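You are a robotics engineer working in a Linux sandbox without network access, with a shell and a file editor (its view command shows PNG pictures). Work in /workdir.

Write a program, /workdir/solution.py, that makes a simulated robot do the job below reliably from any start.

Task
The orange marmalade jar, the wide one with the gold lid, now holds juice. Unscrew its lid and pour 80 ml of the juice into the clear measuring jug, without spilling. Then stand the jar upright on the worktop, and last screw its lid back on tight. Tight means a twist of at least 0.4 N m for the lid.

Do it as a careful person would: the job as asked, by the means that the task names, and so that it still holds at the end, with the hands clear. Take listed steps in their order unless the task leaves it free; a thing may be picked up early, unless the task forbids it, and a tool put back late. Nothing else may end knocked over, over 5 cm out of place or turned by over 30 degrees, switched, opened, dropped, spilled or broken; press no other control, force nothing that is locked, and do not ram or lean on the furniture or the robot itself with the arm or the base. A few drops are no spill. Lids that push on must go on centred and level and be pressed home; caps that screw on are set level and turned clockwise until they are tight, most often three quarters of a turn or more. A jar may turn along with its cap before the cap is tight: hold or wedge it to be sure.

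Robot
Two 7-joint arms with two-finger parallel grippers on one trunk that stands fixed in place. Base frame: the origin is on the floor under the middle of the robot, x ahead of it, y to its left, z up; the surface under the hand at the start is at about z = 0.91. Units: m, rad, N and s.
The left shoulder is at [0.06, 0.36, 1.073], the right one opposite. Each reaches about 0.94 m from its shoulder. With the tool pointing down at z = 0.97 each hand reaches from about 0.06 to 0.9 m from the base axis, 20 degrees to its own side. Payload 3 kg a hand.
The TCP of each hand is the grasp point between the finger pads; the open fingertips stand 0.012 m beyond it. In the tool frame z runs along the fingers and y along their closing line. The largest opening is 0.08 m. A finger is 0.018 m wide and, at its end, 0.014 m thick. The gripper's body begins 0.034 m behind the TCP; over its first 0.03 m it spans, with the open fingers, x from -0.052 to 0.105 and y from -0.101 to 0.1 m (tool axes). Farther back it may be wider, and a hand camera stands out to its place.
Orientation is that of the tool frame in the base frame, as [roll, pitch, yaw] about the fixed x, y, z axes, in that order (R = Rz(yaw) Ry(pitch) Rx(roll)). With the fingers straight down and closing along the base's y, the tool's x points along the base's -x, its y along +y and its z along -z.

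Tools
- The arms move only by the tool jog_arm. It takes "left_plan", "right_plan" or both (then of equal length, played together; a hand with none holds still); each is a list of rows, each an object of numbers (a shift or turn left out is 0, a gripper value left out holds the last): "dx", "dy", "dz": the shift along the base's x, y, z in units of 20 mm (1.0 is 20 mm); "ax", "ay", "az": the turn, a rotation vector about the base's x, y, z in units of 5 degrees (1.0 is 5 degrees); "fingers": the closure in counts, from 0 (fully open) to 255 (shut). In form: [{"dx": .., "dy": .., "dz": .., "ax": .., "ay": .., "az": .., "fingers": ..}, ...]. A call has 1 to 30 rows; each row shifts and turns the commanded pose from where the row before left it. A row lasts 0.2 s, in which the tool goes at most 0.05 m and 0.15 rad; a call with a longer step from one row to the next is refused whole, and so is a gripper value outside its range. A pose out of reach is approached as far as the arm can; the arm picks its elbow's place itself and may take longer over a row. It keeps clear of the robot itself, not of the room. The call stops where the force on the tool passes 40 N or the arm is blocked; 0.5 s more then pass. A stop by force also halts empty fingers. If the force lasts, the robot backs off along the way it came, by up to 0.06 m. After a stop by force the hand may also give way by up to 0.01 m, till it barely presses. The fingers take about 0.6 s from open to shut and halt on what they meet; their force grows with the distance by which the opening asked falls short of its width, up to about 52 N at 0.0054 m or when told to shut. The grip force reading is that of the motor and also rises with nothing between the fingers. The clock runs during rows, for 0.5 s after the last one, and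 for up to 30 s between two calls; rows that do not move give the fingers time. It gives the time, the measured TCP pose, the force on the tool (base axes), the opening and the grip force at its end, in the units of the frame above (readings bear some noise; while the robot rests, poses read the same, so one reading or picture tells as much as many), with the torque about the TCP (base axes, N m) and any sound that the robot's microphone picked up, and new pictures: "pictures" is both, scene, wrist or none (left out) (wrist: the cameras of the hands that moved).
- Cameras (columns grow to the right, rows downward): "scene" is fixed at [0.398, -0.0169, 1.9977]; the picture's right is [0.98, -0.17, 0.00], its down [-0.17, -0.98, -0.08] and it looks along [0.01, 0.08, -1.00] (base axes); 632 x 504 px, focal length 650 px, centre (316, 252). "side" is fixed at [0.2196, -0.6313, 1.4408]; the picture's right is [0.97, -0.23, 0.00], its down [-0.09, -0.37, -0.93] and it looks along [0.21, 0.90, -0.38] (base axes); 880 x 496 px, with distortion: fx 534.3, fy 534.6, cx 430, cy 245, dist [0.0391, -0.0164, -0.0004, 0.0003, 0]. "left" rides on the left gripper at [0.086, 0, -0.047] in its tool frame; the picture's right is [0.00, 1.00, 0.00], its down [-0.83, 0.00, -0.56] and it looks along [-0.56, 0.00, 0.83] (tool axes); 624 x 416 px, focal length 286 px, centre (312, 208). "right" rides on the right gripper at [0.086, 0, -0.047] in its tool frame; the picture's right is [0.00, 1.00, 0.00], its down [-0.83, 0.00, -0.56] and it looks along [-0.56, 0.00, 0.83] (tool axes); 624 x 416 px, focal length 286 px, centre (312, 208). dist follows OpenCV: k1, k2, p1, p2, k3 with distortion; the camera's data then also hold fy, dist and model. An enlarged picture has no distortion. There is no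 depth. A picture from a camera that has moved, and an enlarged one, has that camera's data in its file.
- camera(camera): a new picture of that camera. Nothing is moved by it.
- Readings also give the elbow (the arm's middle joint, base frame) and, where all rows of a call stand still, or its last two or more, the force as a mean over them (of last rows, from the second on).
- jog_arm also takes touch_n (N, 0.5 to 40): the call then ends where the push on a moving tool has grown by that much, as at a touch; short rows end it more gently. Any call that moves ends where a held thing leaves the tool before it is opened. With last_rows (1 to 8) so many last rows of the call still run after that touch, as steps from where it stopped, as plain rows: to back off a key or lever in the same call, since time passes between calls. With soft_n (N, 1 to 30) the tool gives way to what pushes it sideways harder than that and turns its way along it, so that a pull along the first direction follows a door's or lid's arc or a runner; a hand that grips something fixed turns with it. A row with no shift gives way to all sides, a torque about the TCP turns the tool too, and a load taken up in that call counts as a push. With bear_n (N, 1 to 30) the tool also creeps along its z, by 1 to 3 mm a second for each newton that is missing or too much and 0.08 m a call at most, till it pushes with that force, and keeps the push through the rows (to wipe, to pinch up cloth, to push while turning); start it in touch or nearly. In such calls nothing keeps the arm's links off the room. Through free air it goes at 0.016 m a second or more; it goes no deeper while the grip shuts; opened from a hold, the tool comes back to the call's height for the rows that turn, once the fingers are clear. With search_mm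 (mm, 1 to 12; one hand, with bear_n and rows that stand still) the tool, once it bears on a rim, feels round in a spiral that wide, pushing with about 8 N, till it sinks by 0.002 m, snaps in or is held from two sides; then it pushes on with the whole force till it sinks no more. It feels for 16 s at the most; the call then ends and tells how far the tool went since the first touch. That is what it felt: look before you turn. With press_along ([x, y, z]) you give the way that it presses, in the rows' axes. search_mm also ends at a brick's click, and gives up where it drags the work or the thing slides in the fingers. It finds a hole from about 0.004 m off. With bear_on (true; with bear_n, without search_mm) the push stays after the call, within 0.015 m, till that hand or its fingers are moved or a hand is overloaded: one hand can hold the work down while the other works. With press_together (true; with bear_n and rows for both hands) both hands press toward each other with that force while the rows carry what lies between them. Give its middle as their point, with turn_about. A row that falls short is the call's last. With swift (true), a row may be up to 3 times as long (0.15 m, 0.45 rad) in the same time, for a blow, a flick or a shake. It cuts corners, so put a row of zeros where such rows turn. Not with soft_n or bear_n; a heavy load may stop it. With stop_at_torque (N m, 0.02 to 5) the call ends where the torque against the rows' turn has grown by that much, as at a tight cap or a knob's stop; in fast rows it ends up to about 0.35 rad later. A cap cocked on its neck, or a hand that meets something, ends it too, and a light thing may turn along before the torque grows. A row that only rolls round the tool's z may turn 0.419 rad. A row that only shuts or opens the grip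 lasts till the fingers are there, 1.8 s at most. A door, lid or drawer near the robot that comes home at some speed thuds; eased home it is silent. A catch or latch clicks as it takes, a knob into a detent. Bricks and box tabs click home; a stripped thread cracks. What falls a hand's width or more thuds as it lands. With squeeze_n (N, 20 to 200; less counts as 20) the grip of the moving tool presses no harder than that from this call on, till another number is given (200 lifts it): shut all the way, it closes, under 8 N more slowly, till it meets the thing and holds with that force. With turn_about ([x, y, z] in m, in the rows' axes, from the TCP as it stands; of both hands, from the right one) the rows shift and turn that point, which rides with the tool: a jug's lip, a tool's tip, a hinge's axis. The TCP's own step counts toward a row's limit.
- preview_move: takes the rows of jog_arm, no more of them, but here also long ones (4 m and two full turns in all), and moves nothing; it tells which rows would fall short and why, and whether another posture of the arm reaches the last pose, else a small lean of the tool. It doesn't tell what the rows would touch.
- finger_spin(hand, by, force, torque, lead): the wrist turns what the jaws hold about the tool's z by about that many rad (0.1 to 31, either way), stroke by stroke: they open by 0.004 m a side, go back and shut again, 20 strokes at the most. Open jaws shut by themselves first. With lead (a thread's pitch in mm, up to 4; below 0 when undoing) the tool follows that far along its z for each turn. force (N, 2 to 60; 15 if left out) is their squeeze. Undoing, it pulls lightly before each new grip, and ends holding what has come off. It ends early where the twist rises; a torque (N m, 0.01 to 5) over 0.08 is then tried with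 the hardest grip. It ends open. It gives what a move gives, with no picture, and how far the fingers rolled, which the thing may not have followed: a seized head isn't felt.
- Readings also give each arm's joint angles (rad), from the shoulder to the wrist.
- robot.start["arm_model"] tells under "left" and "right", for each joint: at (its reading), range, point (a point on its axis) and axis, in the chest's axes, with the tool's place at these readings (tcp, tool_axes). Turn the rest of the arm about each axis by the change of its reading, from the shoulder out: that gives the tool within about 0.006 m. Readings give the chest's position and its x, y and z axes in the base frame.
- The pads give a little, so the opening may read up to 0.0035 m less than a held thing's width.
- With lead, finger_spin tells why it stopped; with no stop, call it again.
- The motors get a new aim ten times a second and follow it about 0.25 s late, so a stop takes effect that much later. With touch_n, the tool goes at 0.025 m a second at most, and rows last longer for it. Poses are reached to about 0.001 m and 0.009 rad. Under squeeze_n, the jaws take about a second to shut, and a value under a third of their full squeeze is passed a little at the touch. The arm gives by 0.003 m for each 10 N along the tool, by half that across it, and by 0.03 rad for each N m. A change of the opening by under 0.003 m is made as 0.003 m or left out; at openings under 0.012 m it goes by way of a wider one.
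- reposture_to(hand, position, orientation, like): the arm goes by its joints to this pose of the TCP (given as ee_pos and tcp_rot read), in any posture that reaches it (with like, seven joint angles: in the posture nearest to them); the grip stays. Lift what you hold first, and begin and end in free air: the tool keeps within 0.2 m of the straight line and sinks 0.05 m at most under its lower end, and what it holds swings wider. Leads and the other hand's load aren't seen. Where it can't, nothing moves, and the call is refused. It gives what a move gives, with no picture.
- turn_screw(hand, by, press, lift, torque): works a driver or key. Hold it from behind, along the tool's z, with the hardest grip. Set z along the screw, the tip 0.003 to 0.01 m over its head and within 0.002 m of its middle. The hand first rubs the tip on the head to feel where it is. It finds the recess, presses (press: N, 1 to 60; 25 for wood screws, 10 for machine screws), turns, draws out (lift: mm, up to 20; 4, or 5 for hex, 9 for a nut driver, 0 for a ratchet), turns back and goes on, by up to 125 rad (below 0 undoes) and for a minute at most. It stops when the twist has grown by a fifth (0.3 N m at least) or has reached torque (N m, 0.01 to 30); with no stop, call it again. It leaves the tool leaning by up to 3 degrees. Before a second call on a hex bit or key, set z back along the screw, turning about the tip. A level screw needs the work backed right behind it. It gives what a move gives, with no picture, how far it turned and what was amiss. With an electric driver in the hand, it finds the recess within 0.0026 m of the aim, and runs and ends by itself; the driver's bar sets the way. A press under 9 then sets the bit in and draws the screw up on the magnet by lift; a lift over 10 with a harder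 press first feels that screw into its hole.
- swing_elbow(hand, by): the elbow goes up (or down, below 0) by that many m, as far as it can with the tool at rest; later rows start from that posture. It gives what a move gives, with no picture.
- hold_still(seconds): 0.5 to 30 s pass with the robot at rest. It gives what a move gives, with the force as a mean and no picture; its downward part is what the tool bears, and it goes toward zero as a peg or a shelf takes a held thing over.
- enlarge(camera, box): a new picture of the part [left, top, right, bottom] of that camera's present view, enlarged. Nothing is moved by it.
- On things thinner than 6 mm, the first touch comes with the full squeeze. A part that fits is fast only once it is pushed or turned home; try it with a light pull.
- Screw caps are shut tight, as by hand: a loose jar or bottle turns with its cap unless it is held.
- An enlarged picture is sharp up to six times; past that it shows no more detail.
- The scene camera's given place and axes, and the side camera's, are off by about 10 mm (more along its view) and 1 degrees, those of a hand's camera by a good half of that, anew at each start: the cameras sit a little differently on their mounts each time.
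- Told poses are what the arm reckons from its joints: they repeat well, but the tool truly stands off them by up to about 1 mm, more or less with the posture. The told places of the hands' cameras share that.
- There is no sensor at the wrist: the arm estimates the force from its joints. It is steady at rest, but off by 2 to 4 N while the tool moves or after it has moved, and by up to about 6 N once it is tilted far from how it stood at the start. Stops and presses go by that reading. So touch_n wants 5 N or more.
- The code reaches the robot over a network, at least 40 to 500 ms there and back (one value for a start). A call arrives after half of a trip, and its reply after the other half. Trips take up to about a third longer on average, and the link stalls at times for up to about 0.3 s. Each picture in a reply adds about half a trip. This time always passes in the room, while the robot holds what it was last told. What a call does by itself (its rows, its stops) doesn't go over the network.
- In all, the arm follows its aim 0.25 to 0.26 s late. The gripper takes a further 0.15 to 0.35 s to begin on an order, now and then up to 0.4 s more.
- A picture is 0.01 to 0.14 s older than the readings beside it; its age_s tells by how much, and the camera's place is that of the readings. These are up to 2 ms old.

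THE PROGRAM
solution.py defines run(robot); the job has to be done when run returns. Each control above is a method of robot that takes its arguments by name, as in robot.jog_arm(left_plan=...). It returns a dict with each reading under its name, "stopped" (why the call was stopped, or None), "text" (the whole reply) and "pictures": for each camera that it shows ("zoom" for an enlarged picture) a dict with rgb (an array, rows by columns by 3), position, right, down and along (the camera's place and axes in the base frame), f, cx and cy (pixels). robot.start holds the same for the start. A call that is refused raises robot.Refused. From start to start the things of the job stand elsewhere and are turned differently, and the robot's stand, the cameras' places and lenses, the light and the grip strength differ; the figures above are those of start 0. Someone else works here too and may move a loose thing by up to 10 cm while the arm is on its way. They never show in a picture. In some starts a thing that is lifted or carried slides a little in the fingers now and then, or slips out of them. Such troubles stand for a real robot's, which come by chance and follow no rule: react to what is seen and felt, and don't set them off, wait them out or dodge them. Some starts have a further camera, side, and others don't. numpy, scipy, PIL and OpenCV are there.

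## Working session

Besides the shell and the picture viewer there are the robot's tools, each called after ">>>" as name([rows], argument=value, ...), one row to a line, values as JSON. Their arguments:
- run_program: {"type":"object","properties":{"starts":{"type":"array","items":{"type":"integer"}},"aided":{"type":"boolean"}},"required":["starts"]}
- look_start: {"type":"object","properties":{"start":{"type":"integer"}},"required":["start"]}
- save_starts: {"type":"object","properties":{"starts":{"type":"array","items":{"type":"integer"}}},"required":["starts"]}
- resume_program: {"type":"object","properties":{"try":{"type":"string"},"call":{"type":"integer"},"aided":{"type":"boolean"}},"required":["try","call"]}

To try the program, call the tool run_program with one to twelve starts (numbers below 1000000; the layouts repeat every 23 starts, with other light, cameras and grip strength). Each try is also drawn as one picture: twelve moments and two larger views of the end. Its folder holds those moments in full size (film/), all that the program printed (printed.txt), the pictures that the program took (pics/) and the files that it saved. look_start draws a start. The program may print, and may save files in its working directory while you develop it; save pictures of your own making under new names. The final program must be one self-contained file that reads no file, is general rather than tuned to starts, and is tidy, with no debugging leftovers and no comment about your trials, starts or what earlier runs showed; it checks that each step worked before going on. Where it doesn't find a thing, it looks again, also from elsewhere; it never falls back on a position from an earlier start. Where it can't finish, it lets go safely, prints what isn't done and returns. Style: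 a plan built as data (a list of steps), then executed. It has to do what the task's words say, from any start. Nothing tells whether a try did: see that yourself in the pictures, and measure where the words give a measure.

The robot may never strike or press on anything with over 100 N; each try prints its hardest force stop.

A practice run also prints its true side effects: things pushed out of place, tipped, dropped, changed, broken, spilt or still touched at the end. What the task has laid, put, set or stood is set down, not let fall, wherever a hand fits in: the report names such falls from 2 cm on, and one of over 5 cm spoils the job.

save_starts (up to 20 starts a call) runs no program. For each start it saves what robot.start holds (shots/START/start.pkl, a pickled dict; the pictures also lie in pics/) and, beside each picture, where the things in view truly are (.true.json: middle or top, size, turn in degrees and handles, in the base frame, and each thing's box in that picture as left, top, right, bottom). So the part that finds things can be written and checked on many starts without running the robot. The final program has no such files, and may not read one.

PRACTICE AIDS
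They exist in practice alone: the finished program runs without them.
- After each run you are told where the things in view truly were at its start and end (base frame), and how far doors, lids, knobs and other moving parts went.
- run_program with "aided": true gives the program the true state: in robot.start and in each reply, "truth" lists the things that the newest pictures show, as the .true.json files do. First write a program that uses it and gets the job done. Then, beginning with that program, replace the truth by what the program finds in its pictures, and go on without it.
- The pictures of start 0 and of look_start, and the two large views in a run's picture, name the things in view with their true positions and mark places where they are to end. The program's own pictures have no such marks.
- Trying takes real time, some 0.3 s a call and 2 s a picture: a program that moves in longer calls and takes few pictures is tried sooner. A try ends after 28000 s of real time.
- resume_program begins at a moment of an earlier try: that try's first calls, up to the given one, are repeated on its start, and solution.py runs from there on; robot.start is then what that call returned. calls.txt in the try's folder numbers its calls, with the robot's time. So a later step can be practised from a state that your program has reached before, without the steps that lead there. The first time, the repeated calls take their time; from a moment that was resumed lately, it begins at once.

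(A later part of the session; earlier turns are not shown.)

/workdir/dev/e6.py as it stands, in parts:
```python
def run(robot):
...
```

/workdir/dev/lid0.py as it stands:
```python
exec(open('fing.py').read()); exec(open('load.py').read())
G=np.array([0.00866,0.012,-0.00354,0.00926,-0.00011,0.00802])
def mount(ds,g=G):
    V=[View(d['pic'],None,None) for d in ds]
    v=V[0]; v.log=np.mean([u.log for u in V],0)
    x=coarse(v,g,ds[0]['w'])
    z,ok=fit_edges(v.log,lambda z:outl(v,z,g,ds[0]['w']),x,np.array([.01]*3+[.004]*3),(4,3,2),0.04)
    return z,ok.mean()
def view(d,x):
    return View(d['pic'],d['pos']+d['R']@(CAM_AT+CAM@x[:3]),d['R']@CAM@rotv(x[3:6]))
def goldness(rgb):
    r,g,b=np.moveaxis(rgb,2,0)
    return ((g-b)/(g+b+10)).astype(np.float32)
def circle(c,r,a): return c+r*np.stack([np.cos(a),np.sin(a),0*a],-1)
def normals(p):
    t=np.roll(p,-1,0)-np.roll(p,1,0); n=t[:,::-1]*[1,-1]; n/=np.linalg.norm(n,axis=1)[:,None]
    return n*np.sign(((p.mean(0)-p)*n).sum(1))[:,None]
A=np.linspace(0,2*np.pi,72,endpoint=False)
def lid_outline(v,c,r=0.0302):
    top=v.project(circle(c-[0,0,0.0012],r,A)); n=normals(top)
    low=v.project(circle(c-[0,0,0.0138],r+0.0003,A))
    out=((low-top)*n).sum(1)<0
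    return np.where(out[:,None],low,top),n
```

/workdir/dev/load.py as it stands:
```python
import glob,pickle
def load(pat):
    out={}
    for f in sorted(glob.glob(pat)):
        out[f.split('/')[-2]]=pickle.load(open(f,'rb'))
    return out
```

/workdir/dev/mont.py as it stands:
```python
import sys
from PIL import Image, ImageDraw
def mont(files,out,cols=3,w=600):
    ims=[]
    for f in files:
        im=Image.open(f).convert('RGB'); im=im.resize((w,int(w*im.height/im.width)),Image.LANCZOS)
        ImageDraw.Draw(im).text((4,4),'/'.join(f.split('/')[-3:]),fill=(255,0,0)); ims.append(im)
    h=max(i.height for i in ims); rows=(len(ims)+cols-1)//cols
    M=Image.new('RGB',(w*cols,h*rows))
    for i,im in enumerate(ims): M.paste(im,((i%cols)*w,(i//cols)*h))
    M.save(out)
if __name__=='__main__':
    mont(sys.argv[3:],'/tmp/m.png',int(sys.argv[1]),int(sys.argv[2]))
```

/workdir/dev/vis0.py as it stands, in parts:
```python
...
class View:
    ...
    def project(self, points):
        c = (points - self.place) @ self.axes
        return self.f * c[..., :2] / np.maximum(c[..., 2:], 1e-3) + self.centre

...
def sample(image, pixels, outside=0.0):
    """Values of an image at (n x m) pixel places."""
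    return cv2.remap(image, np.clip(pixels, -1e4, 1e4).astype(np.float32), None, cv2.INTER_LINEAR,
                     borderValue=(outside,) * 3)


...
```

View /tmp/m.png

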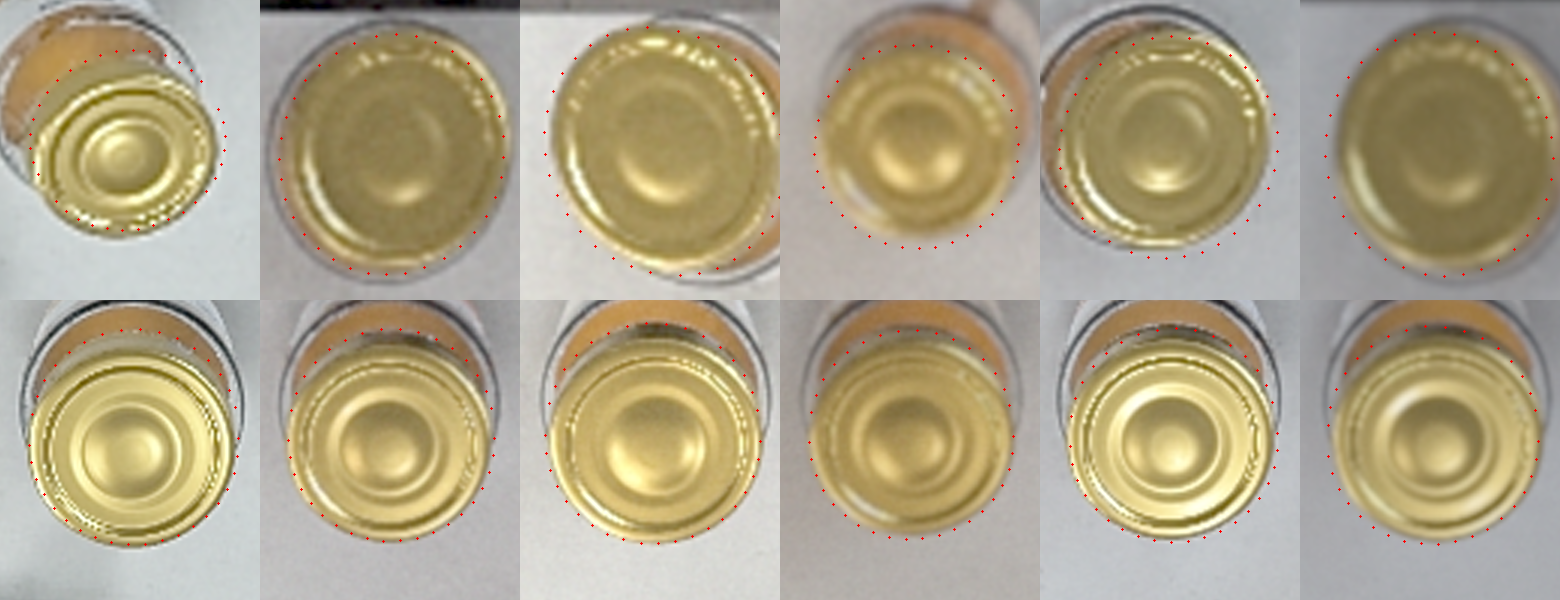

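```bash
cd /workdir/dev; ls ../runs/007_start0 ../runs/008_start0 ../runs/008_start0/film| head -60; python3 - <<'E'
import json,glob
for s in range(23):
    T={}
    for f in glob.glob(f'../shots/{s}/pics/*.true.json'):
        j=json.load(open(f)); j=j if isinstance(j,list) else j.get('things',j)
        for t in j:
            T[(t['name'],round(t['size'][0],2) if 'size' in t else 0)]=t
    jar=[t for k,t in T.items() if 'marm' in k[0] and 'goal' not in k[0]]; jug=[t for k,t in T.items() if 'jug' in k[0]]; sp=[t for k,t in T.items() if k==('lid',0.04)]
    print(s,[t['centre'][:2] for t in jar][:1],[(t['centre'][:2],t['yaw']) for t in jug][:1],[t['centre'][:2] for t in sp])
E
```

```text
../runs/007_start0:
calls.txt
film
film.png
pics
printed.txt
solution.py

../runs/008_start0:
calls.txt
film
film.png
pics
printed.txt
solution.py

../runs/008_start0/film:
00_0s.png
01_14s.png
02_31s.png
03_44s.png
04_57s.png
05_70s.png
06_91s.png
07_102s.png
08_118s.png
09_133s.png
10_159s.png
11_171s.png
0 [[0.412, -0.117]] [([0.439, 0.301], 135.0)] [[0.615, -0.098]]
1 [[0.511, 0.06]] [([0.346, 0.383], -62.0)] [[0.565, -0.089]]
2 [[0.29, 0.24]] [([0.427, 0.424], 83.0)] []
3 [[0.469, -0.037]] [([0.354, 0.324], -29.0)] [[0.565, -0.189]]
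4 [[0.564, -0.121]] [([0.43, 0.148], -40.0)] [[0.677, -0.23]]
5 [[0.477, -0.148]] [([0.437, 0.065], -39.0)] [[0.565, -0.203]]
6 [[0.419, 0.163]] [([0.343, 0.385], -78.0)] [[0.565, -0.105]]
7 [[0.658, -0.111]] [([0.41, 0.117], -140.0)] [[0.665, -0.215]]
8 [[0.55, -0.035]] [([0.315, 0.3], -39.0)] [[0.565, -0.284]]
9 [[0.349, -0.02]] [([0.388, 0.538], 64.0)] [[0.565, -0.119]]
10 [[0.419, -0.161]] [([0.402, 0.183], 54.0)] [[0.674, -0.28]]
11 [[0.275, -0.057]] [([0.323, 0.103], -21.0)] [[0.565, -0.223]]
12 [[0.427, -0.165]] [([0.365, 0.248], 28.0)] [[0.615, -0.384]]
13 [[0.274, -0.198]] [([0.36, 0.351], 85.0)] [[0.663, -0.28]]
14 [[0.39, -0.144]] [([0.513, 0.113], 25.0)] [[0.665, -0.312]]
15 [[0.484, 0.02]] [([0.331, 0.339], 60.0)] [[0.481, -0.28]]
16 [[0.384, -0.036]] [([0.49, 0.178], -180.0)] [[0.615, -0.218]]
17 [[0.494, 0.095]] [([0.351, 0.343], -67.0)] [[0.565, -0.161]]
18 [[0.329, -0.02]] [([0.352, 0.158], -23.0)] []
19 [[0.278, -0.133]] [([0.393, 0.102], -137.0)] [[0.496, -0.48]]
20 [[0.28, 0.031]] [([0.403, 0.379], 15.0)] [[0.565, -0.243]]
21 [[0.282, -0.005]] [([0.52, -0.053], 97.0)] [[0.633, -0.33]]
22 [[0.445, -0.192]] [([0.368, 0.044], 160.0)] [[0.518, -0.33]]
```

```bash
cd /workdir/dev; python3 mont.py 2 780 ../runs/008_start0/film/*0[2369]*.png 2>/dev/null || ls ../runs/008_start0/film
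```

```text
(no output)
```

View /tmp/m.png

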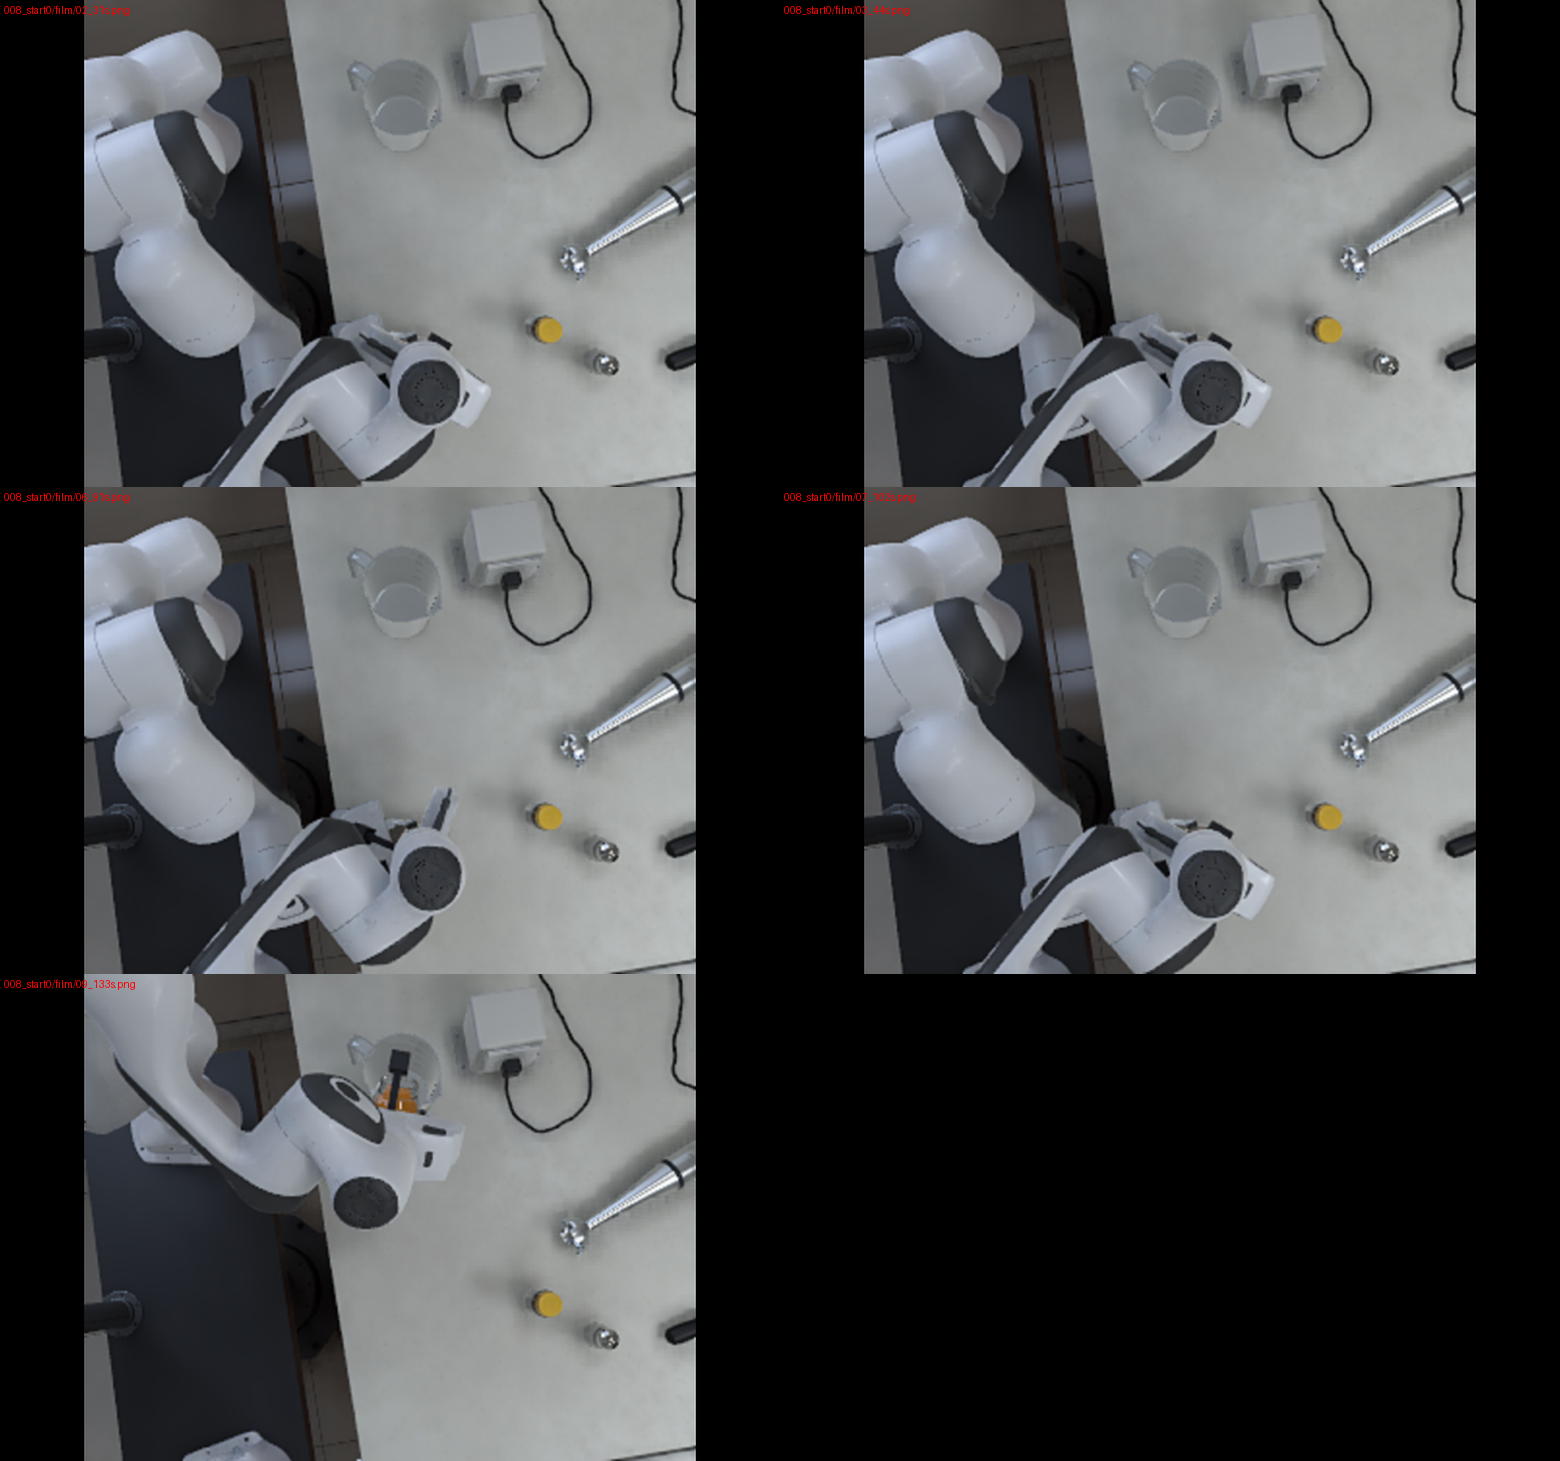

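```bash
cd /workdir/dev; ls ../runs/007_start0/pics | grep png | tr '\n' ' '; ls ../runs/00[3-6]_start0/pics | grep png | tr '\n' ' '; cut -c1-170 ../runs/007_start0/printed.txt | sed -n 8,60p
```

```text
000_left.png 000_right.png 000_scene.png 000_side.png 006_left.png 011_left.png 012_side.png 014_right.png 020_right.png 032_side.png 042_side.png 052_side.png 062_side.png 072_side.png 082_side.png 085_left.png 086_right.png 087_side.png 000_left.png 000_right.png 000_scene.png 000_side.png 004_side.png 005_scene.png 056_right.png 058_side.png 000_left.png 000_right.png 000_scene.png 000_side.png 011_zoom.png 016_zoom.png 021_zoom.png 026_zoom.png 031_zoom.png 000_left.png 000_right.png 000_scene.png 000_side.png 006_left.png 011_left.png 012_side.png 014_right.png 020_right.png 031_side.png 033_side.png 042_side.png 045_side.png 054_side.png 056_side.png 065_side.png 067_side.png 076_side.png 078_side.png 081_left.png 083_right.png 084_side.png 000_left.png 000_right.png 000_scene.png 000_side.png go left [ 0.4081 -0.1177  0.968 ] err 0.0009 0.002 stop None q [ 1.255  0.449  0.038  2.126 -1.667  1.527 -0.565] F [-3.2, -2.9, -0.5] [-0.09, -0.17, 0.14]
grip left 255 0.0705 52.5 F [-3.2, -3.1, -0.6] [-0.1, -0.17, 0.14] None
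   held {'name': 'orange marmalade jar', 'centre': [0.412, -0.117, 0.961], 'yaw': -28.0, 'tilt': 0, 'foot_top_z': [0.91, 1.013]}
   held {'name': 'lid', 'centre': [0.412, -0.117, 1.009], 'yaw': -28.0, 'tilt': 0, 'foot_top_z': [1.002, 1.016]}
go right [ 0.412 -0.117  1.136] err 0.0010 0.005 stop None q [ 0.267 -0.426  0.295  2.321  0.127  1.237  1.023] F [-0.5, -0.7, 0.1] [0.05, -0.06, 0.16]
go right [ 0.412 -0.117  1.046] err 0.0008 0.006 stop None q [ 0.267 -0.351  0.321  2.494  0.134  0.981  1.021] F [0.6, -1.0, 1.7] [0.09, 0.04, -0.03]
go right [ 0.412 -0.117  1.016] err 0.0005 0.005 stop None q [ 0.264 -0.307  0.337  2.536  0.124  0.901  1.033] F [0.1, -1.0, 1.0] [0.25, 0.03, -0.11]
go right [ 0.412 -0.117  1.016] err 0.0005 0.005 stop None q [ 0.264 -0.307  0.337  2.538  0.124  0.901  1.033] F [0.1, -1.0, 0.9] [0.27, 0.03, -0.11]
grip right 255 0.0595 51.4 F [-0.4, -0.8, 0.5] [0.29, 0.04, 0.04] None
0 0 None [ 0.4116 -0.1172  1.0157] 158.6 [-1.0, 0.3, 1.1] [0.17, 0.0, -0.71] [0.07, -0.17, 0.82] 0.0595
0 1 None [ 0.4118 -0.1171  1.0157] 169.1 [0.5, 0.1, 0.1] [0.07, 0.11, -0.18] [0.06, -0.19, 0.48] 0.0595
0 2 None [ 0.4117 -0.1171  1.0159] 179.7 [0.0, 0.7, 0.4] [0.13, 0.06, 0.05] [0.04, -0.18, 0.21] 0.0595
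0 3 None [ 0.4117 -0.1172  1.016 ] -170.2 [0.5, -0.5, 0.9] [0.09, 0.09, 0.06] [0.05, -0.19, 0.19] 0.0595
0 4 None [ 0.4117 -0.1172  1.0161] -160.4 [0.8, -1.1, 0.0] [0.1, 0.17, 0.02] [0.04, -0.18, 0.18] 0.0595
0 5 None [ 0.412  -0.1173  1.0161] -150.4 [-0.4, -0.3, 0.0] [0.0, -0.02, -0.05] [0.05, -0.18, 0.19] 0.0595
0 6 None [ 0.412  -0.1173  1.0162] -140.2 [-0.8, -0.6, 1.6] [0.0, 0.05, -0.03] [0.05, -0.18, 0.2] 0.0595
0 7 None [ 0.412  -0.1174  1.0163] -130.5 [-0.2, -1.9, 3.1] [0.13, 0.07, 0.0] [0.03, -0.18, 0.19] 0.0595
pull [ 0.4119 -0.1175  1.017 ] [0.5, -0.7, -4.4] [-2.9, -3.2, 0.3] 0.0595
   0 {'name': 'orange marmalade jar', 'centre': [0.412, -0.117, 0.962], 'yaw': -28.0, 'tilt': 0, 'foot_top_z': [0.91, 1.013]}
   0 {'name': 'lid', 'centre': [0.412, -0.117, 1.011], 'yaw': 52.0, 'tilt': 0, 'foot_top_z': [1.004, 1.018]}
grip right 20 0.0736 0.1 F [0.0, -1.0, 0.1] [0.08, 0.01, -0.04] None
go right [ 0.412  -0.117   1.0163] err 0.0005 0.009 stop None q [ 0.257 -0.309  0.342  2.536  0.136  0.902  1.033] F [-1.0, -1.5, 0.9] [0.08, -0.31, -0.03]
grip right 255 0.0595 51.5 F [-0.5, -1.2, 0.8] [0.08, -0.18, -0.01] None
1 0 None [ 0.4121 -0.1169  1.0172] -170.3 [0.3, -1.2, 1.2] [0.1, 0.03, 0.08] [0.07, -0.11, 0.14] 0.0595
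1 1 None [ 0.412  -0.117   1.0178] -130.5 [-1.0, -0.9, 4.0] [0.42, 0.2, -0.01] [-0.29, -0.23, 0.22] 0.0595
pull [ 0.4117 -0.117   1.0181] [0.8, -0.8, -4.9] [-2.8, -2.8, 1.2] 0.0595
   1 {'name': 'orange marmalade jar', 'centre': [0.412, -0.117, 0.962], 'yaw': -28.0, 'tilt': 1, 'foot_top_z': [0.91, 1.014]}
   1 {'name': 'lid', 'centre': [0.412, -0.116, 1.012], 'yaw': 131.0, 'tilt': 1, 'foot_top_z': [1.004, 1.019]}
grip right 20 0.0736 0.1 F [0.4, -0.9, 0.2] [0.02, -0.03, -0.03] None
go right [ 0.412  -0.117   1.0178] err 0.0009 0.008 stop None q [ 0.286 -0.311  0.314  2.536  0.124  0.901  1.04 ] F [-0.3, -1.0, 0.1] [0.13, 0.03, 0.05]
grip right 255 0.0598 52.4 F [-0.4, -1.2, 0.1] [0.1, -0.02, 0.06] None
2 0 None [ 0.4121 -0.1168  1.019 ] -170.4 [-0.5, 0.3, 1.4] [-0.07, 0.03, 0.01] [-0.14, -0.03, 0.15] 0.0598
2 1 None [ 0.4122 -0.117   1.0191] -130.6 [0.1, -0.4, 2.5] [-0.04, 0.21, -0.05] [-0.13, -0.04, 0.15] 0.0598
pull [ 0.412  -0.1172  1.0194] [1.2, 0.0, -4.7] [-1.7, -2.5, 0.6] 0.0598
   2 {'name': 'orange marmalade jar', 'centre': [0.412, -0.117, 0.962], 'yaw': -28.0, 'tilt': 0, 'foot_top_z': [0.91, 1.013]}
   2 {'name': 'lid', 'centre': [0.412, -0.117, 1.013], 'yaw': -149.0, 'tilt': 0, 'foot_top_z': [1.005, 1.02]}
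grip right 20 0.0738 0.0 F [0.3, -0.2, -0.7] [0.18, 0.15, -0.06] None
go right [ 0.412  -0.117   1.0191] err 0.0006 0.009 stop None q [ 0.272 -0.311  0.326  2.531  0.124  0.909  1.042] F [1.9, -1.7, 0.8] [0.18, 0.27, 0.11]
grip right 255 0.0601 51.8 F [1.8, -1.6, 1.2] [0.17, 0.26, 0.06] None
3 0 None [ 0.4126 -0.1171  1.0194] -170.3 [0.3, -0.3, 0.4] [0.08, 0.1, 0.03] [-0.14, -0.05, 0.14] 0.0601
3 1 None [ 0.4125 -0.1169  1.0195] -130.1 [-0.3, -2.6, 0.0] [0.14, -0.02, 0.11] [-0.15, -0.05, 0.11] 0.0601
pull [ 0.4122 -0.1166  1.022 ] [-0.3, -1.9, -0.3] [-1.2, -2.1, -0.4] 0.0601
   3 {'name': 'orange marmalade jar', 'centre': [0.412, -0.117, 0.962], 'yaw': -28.0, 'tilt': 0, 'foot_top_z': [0.91, 1.013]}
   3 {'name': 'lid', 'centre': [0.412, -0.116, 1.015], 'yaw': -69.0, 'tilt': 0, 'foot_top_z': [1.008, 1.022]}
grip right 20 0.0741 0.0 F [-0.5, -1.4, -0.3] [0.24, -0.02, -0.03] None
go right [ 0.412  -0.117   1.0195] err 0.0005 0.007 stop None q [ 0.264 -0.311  0.335  2.531  0.127  0.909  1.037] F [-0.2, 0.0, 0.1] [0.11, 0.06, 0.01]
grip right 255 0.0603 51.9 F [-0.2, 0.1, 0.2] [0.1, 0.05, -0.01] None
4 0 None [ 0.4122 -0.1169  1.0197] -170.3 [1.6, -0.6, 0.1] [-0.06, 0.12, 0.02] [-0.28, -0.09, 0.15] 0.0603
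4 1 None [ 0.4122 -0.1169  1.0197] -130.3 [0.5, -1.5, -0.4] [0.14, 0.11, -0.1] [-0.25, -0.06, 0.15] 0.0603
pull [ 0.412  -0.117   1.0222] [1.1, -0.8, -0.7] [-2.2, -2.5, 0.5] 0.0603
   4 {'name': 'orange marmalade jar', 'centre': [0.412, -0.117, 0.962], 'yaw': -28.0, 'tilt': 0, 'foot_top_z': [0.91, 1.013]}
   4 {'name': 'lid', 'centre': [0.412, -0.117, 1.016], 'yaw': 11.0, 'tilt': 1, 'foot_top_z': [1.008, 1.023]}
grip right 20 0.0741 0.0 F [1.3, -0.4, -0.7] [0.18, 0.21, 0.1] None
```

```bash
cd /workdir/dev; python3 - <<'E'
from PIL import Image
a=[Image.open(f'../runs/007_start0/pics/{n}_side.png').crop((300,230,700,496)).resize((780,519),Image.LANCZOS) for n in ('012','032')]
b=[Image.open(f'../runs/007_start0/pics/{n}.png').resize((780,519),Image.LANCZOS) for n in ('020_right','085_left')]
M=Image.new('RGB',(1560,1038))
for i,im in enumerate(a+b): M.paste(im,(780*(i%2),519*(i//2)))
M.save('/tmp/m.png')
E
```

```text
(no output)
```

View /tmp/m.png

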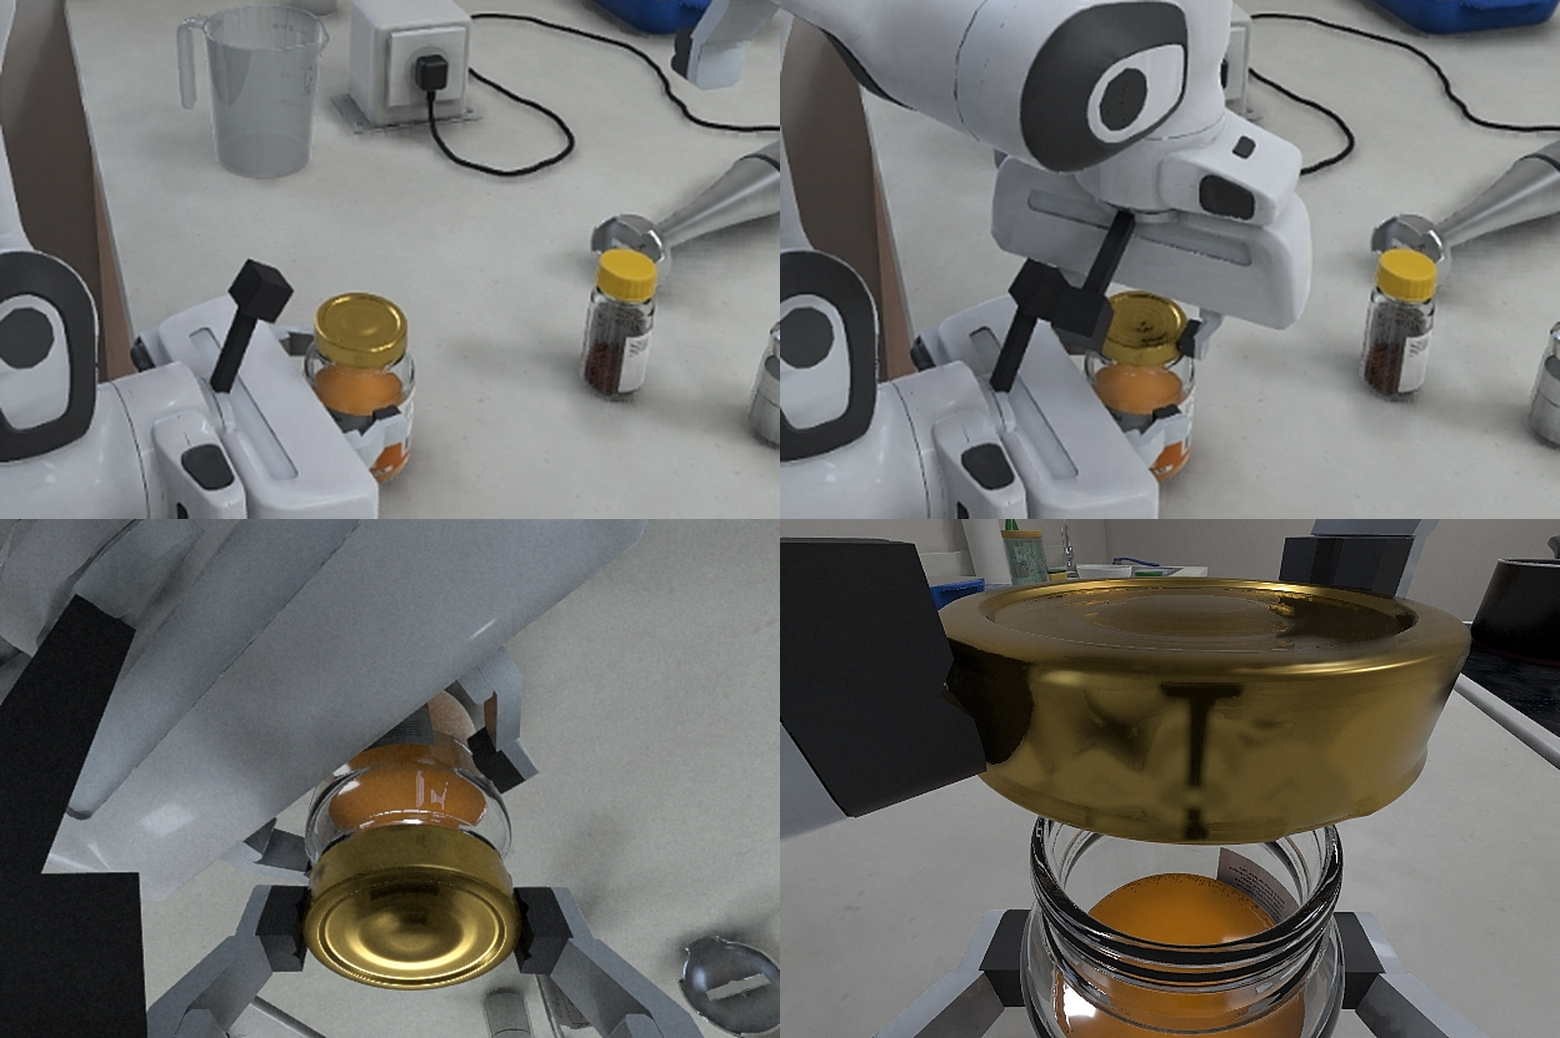

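```bash
cd /workdir/dev; ls ../runs/008_start0/pics | grep png | tr '\n' ' '; python3 - <<'E'
import glob,subprocess
f=sorted(glob.glob('../runs/008_start0/pics/*left.png'))
f=[x for x in f if int(x.split('/')[-1][:3])>72]
print(len(f))
subprocess.run(['python3','mont.py','3','520']+[f[i] for i in (1,2,3,4,8,12,14,17,18)])
E
```

```text
088_side.png 092_left.png 093_zoom.png 096_left.png 098_left.png 101_left.png 103_left.png 106_left.png 108_left.png 111_left.png 113_left.png 115_left.png 118_left.png 120_left.png 122_left.png 125_left.png 127_left.png 129_left.png 132_left.png 134_left.png 135_side.png 139_left.png 140_zoom.png 19
```

View /tmp/m.png

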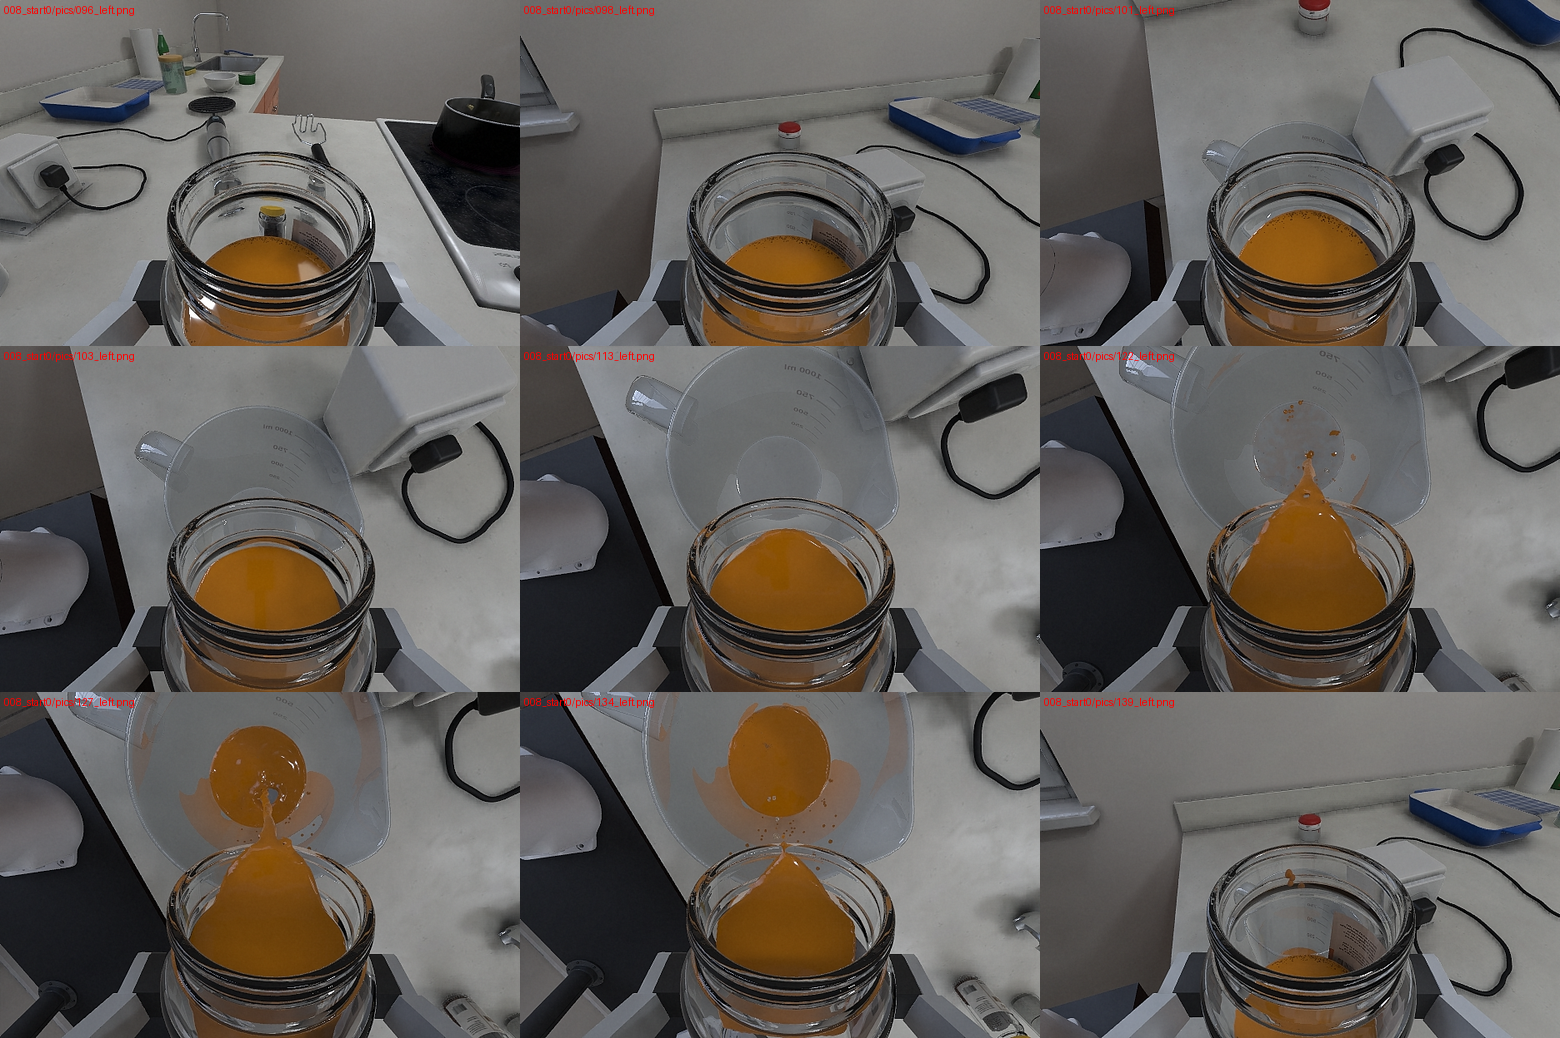

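```bash
cd /workdir/dev; cat > t4.py <<'E'
exec(open('lid0.py').read())
D=load('../runs/010_*/data.pkl'); ims=[]
for s in (7,9,11,14):
    ims.append(np.hstack([d['pic']['rgb'] for d in D[f'010_start{s}'] if d['tag']=='survey']))
cv2.imwrite('/tmp/m.png',np.vstack(ims)[...,::-1])
import json
z=set()
for f in glob.glob('../shots/*/pics/*.true.json'):
    j=json.load(open(f)); j=j if isinstance(j,list) else j.get('things',j)
    for t in j:
        if 'jug' in t['name'] or t['name']=='orange marmalade jar': z.add((t['name'],tuple(t['size']),tuple(t['foot_top_z'])))
print(z)
E
python3 t4.py
```

```text
{('measuring jug', (0.173, 0.12, 0.145), (0.91, 1.055)), ('orange marmalade jar', (0.072, 0.072, 0.103), (0.91, 1.013))}
```

View /tmp/m.png

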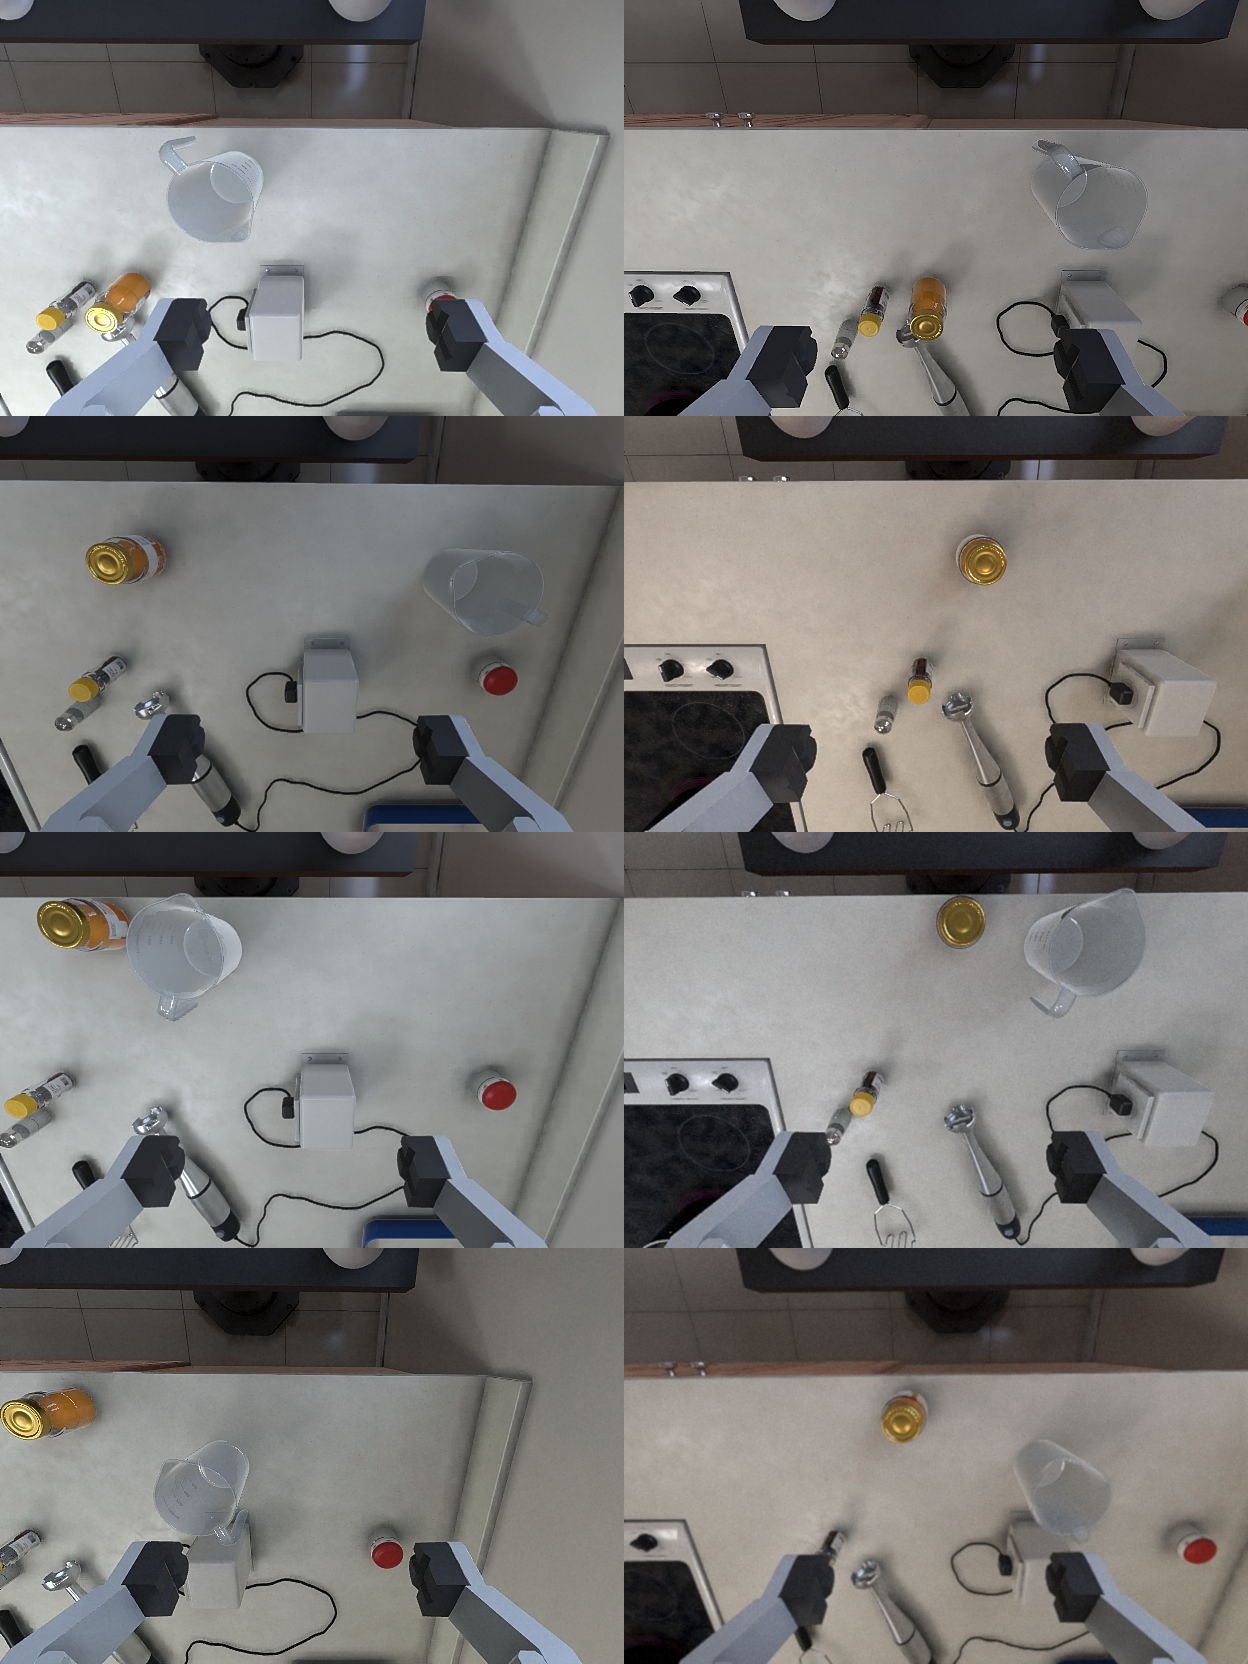

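```bash
cd /workdir/dev; cat > t5.py <<'E'
exec(open('lid0.py').read())
from scipy import ndimage as ndi
np.set_printoptions(precision=3,suppress=True,linewidth=170)
CELL=0.002
CELLS=np.dstack(np.meshgrid(np.arange(0.1,0.9,CELL),np.arange(-0.6,0.8,CELL),indexing='ij'))
def chart(v,image,z):
    return sample(image,v.project(np.dstack([CELLS,np.full(CELLS.shape[:2],z)])),np.nan)
def ring_score(ch,radius,w=0.002):
    gx,gy=np.gradient(ch)
    power=gx*gx+gy*gy
    power+=5*np.nanmedian(power)
    k=np.arange(-radius-0.006,radius+0.0061,CELL); k-=k.mean(); x,y=np.meshgrid(k,k,indexing='ij')
    ring=np.exp(-0.5*((np.hypot(x,y)-radius)/w)**2); ring/=ring.sum(); a=2*np.arctan2(y,x)
    return cv2.filter2D(np.nan_to_num((gx*gx-gy*gy)/power),-1,ring*np.cos(a))+cv2.filter2D(np.nan_to_num(2*gx*gy/power),-1,ring*np.sin(a))
def peak(S):
    i=np.unravel_index(S.argmax(),S.shape); c=CELLS[i]
    return c,S[i],S[np.linalg.norm(CELLS-c,axis=2)>0.04].max()
D=load('../runs/010_*/data.pkl'); SV={}
for k,ds in D.items():
    V=[]
    for h in ('left','right'):
        dd=[d for d in ds if d['hand']==h]; x,ok=mount(dd[:2]); V.append(view(dd[1],x))
    tr=[t for d in ds for t in d['truth']]
    SV[k]=V,[t for t in tr if 'marm' in t['name']][0],[t for t in tr if 'jug' in t['name']][0]
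if __name__=='__main__':
  for k,(V,jar,jug) in SV.items():
    a=np.radians(jug['yaw']); u=np.array([np.cos(a),np.sin(a)]); n=np.array([-u[1],u[0]])
    out=[]
    S=0
    for v in V:
        sm=cv2.GaussianBlur(v.log,(0,0),0.8)
        r=ring_score(chart(v,sm,1.054),0.059); b=ring_score(chart(v,sm,0.912),0.044)
        S=S+r+0.5*b
        c,s,s2=peak(r); e=c-jug['centre'][:2]; out.append('rim %5.1f %5.1f %.2f/%.2f'%(1000*e@u,1000*e@n,s,s2))
    c,s,s2=peak(S); e=c-jug['centre'][:2]
    print(k[4:].ljust(8),*out,'| %5.1f %5.1f %.2f/%.2f'%(1000*e@u,1000*e@n,s,s2))
E
python3 t5.py
```

```text
start1   rim -17.8   2.7 0.54/0.46 rim 831.2 -142.9 0.41/0.39 | -16.1   1.7 0.85/0.69
start11  rim -16.5   1.2 0.43/0.42 rim -16.5   1.2 0.47/0.39 | -16.5   1.2 1.24/0.56
start13  rim -13.3   2.9 0.47/0.45 rim -192.2 -201.5 0.50/0.38 | -15.1   0.7 0.92/0.69
start14  rim -14.7  -0.9 0.47/0.45 rim  44.0 -154.0 0.61/0.35 | -13.9   1.0 1.06/0.82
start18  rim -14.2   2.7 0.59/0.46 rim -16.3  -2.6 0.57/0.46 | -16.3  -2.6 1.34/0.73
start19  rim -287.0  54.4 0.44/0.42 rim -42.5 184.6 0.66/0.45 | -14.9   0.2 1.03/0.83
start2   rim -18.2   0.8 0.45/0.41 rim -265.6 -150.5 0.54/0.40 | -272.8 -157.4 0.75/0.68
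start21  rim  -9.2  -0.9 0.56/0.44 rim 150.4 -46.7 0.62/0.37 | -10.9   1.3 1.25/0.80
start22  rim -141.0 -396.1 0.44/0.41 rim -140.4 -117.1 0.56/0.56 | -14.5  -1.0 1.33/0.79
start5   rim -22.3 207.1 0.43/0.38 rim  43.1 126.3 0.49/0.45 | -18.3   1.9 1.23/0.68
start7   rim -16.3  -0.7 0.56/0.46 rim -125.3 174.3 0.51/0.48 | -14.7  -2.0 1.41/0.82
start9   rim -202.2 -278.9 0.42/0.40 rim -787.1 -630.9 0.48/0.39 | -214.8 -376.2 0.62/0.60
```

```bash
cd /workdir/dev; cat > t6.py <<'E'
exec(open('t5.py').read().split("\nif __name__")[0])
ims=[]
for k,(V,jar,jug) in SV.items():
    a=np.radians(jug['yaw']); u=np.array([np.cos(a),np.sin(a),0]); n=np.array([-u[1],u[0],0])
    c=np.r_[jug['centre'][:2],1.055]-0.0155*u
    g=np.arange(-0.13,0.13,0.001); P=c+g[None,:,None]*u+g[:,None,None]*n
    for v in V:
        im=sample(v.log,v.project(P),np.nan); im=np.nan_to_num(im-np.nanmedian(im)); im=np.clip(128+300*im,0,255).astype(np.uint8); im=np.dstack([im]*3)
        for r,z,col in ((0.06,1.055,(255,0,0)),(0.044,0.912,(0,255,0))):
            q=circle(np.r_[c[:2],z],r,A[::3]); q=v.place+(q-v.place)*((1.055-v.place[2])/(z-v.place[2]))
            for w in q: cv2.circle(im,(int(round((w-c)@u*1000+130)),int(round((w-c)@n*1000+130))),0,col,-1)
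        ims.append(im)
cv2.imwrite('/tmp/m.png',np.vstack([np.hstack(ims[i:i+6]) for i in range(0,24,6)])[...,::-1])
E
python3 t6.py
```

```text
(no output)
```

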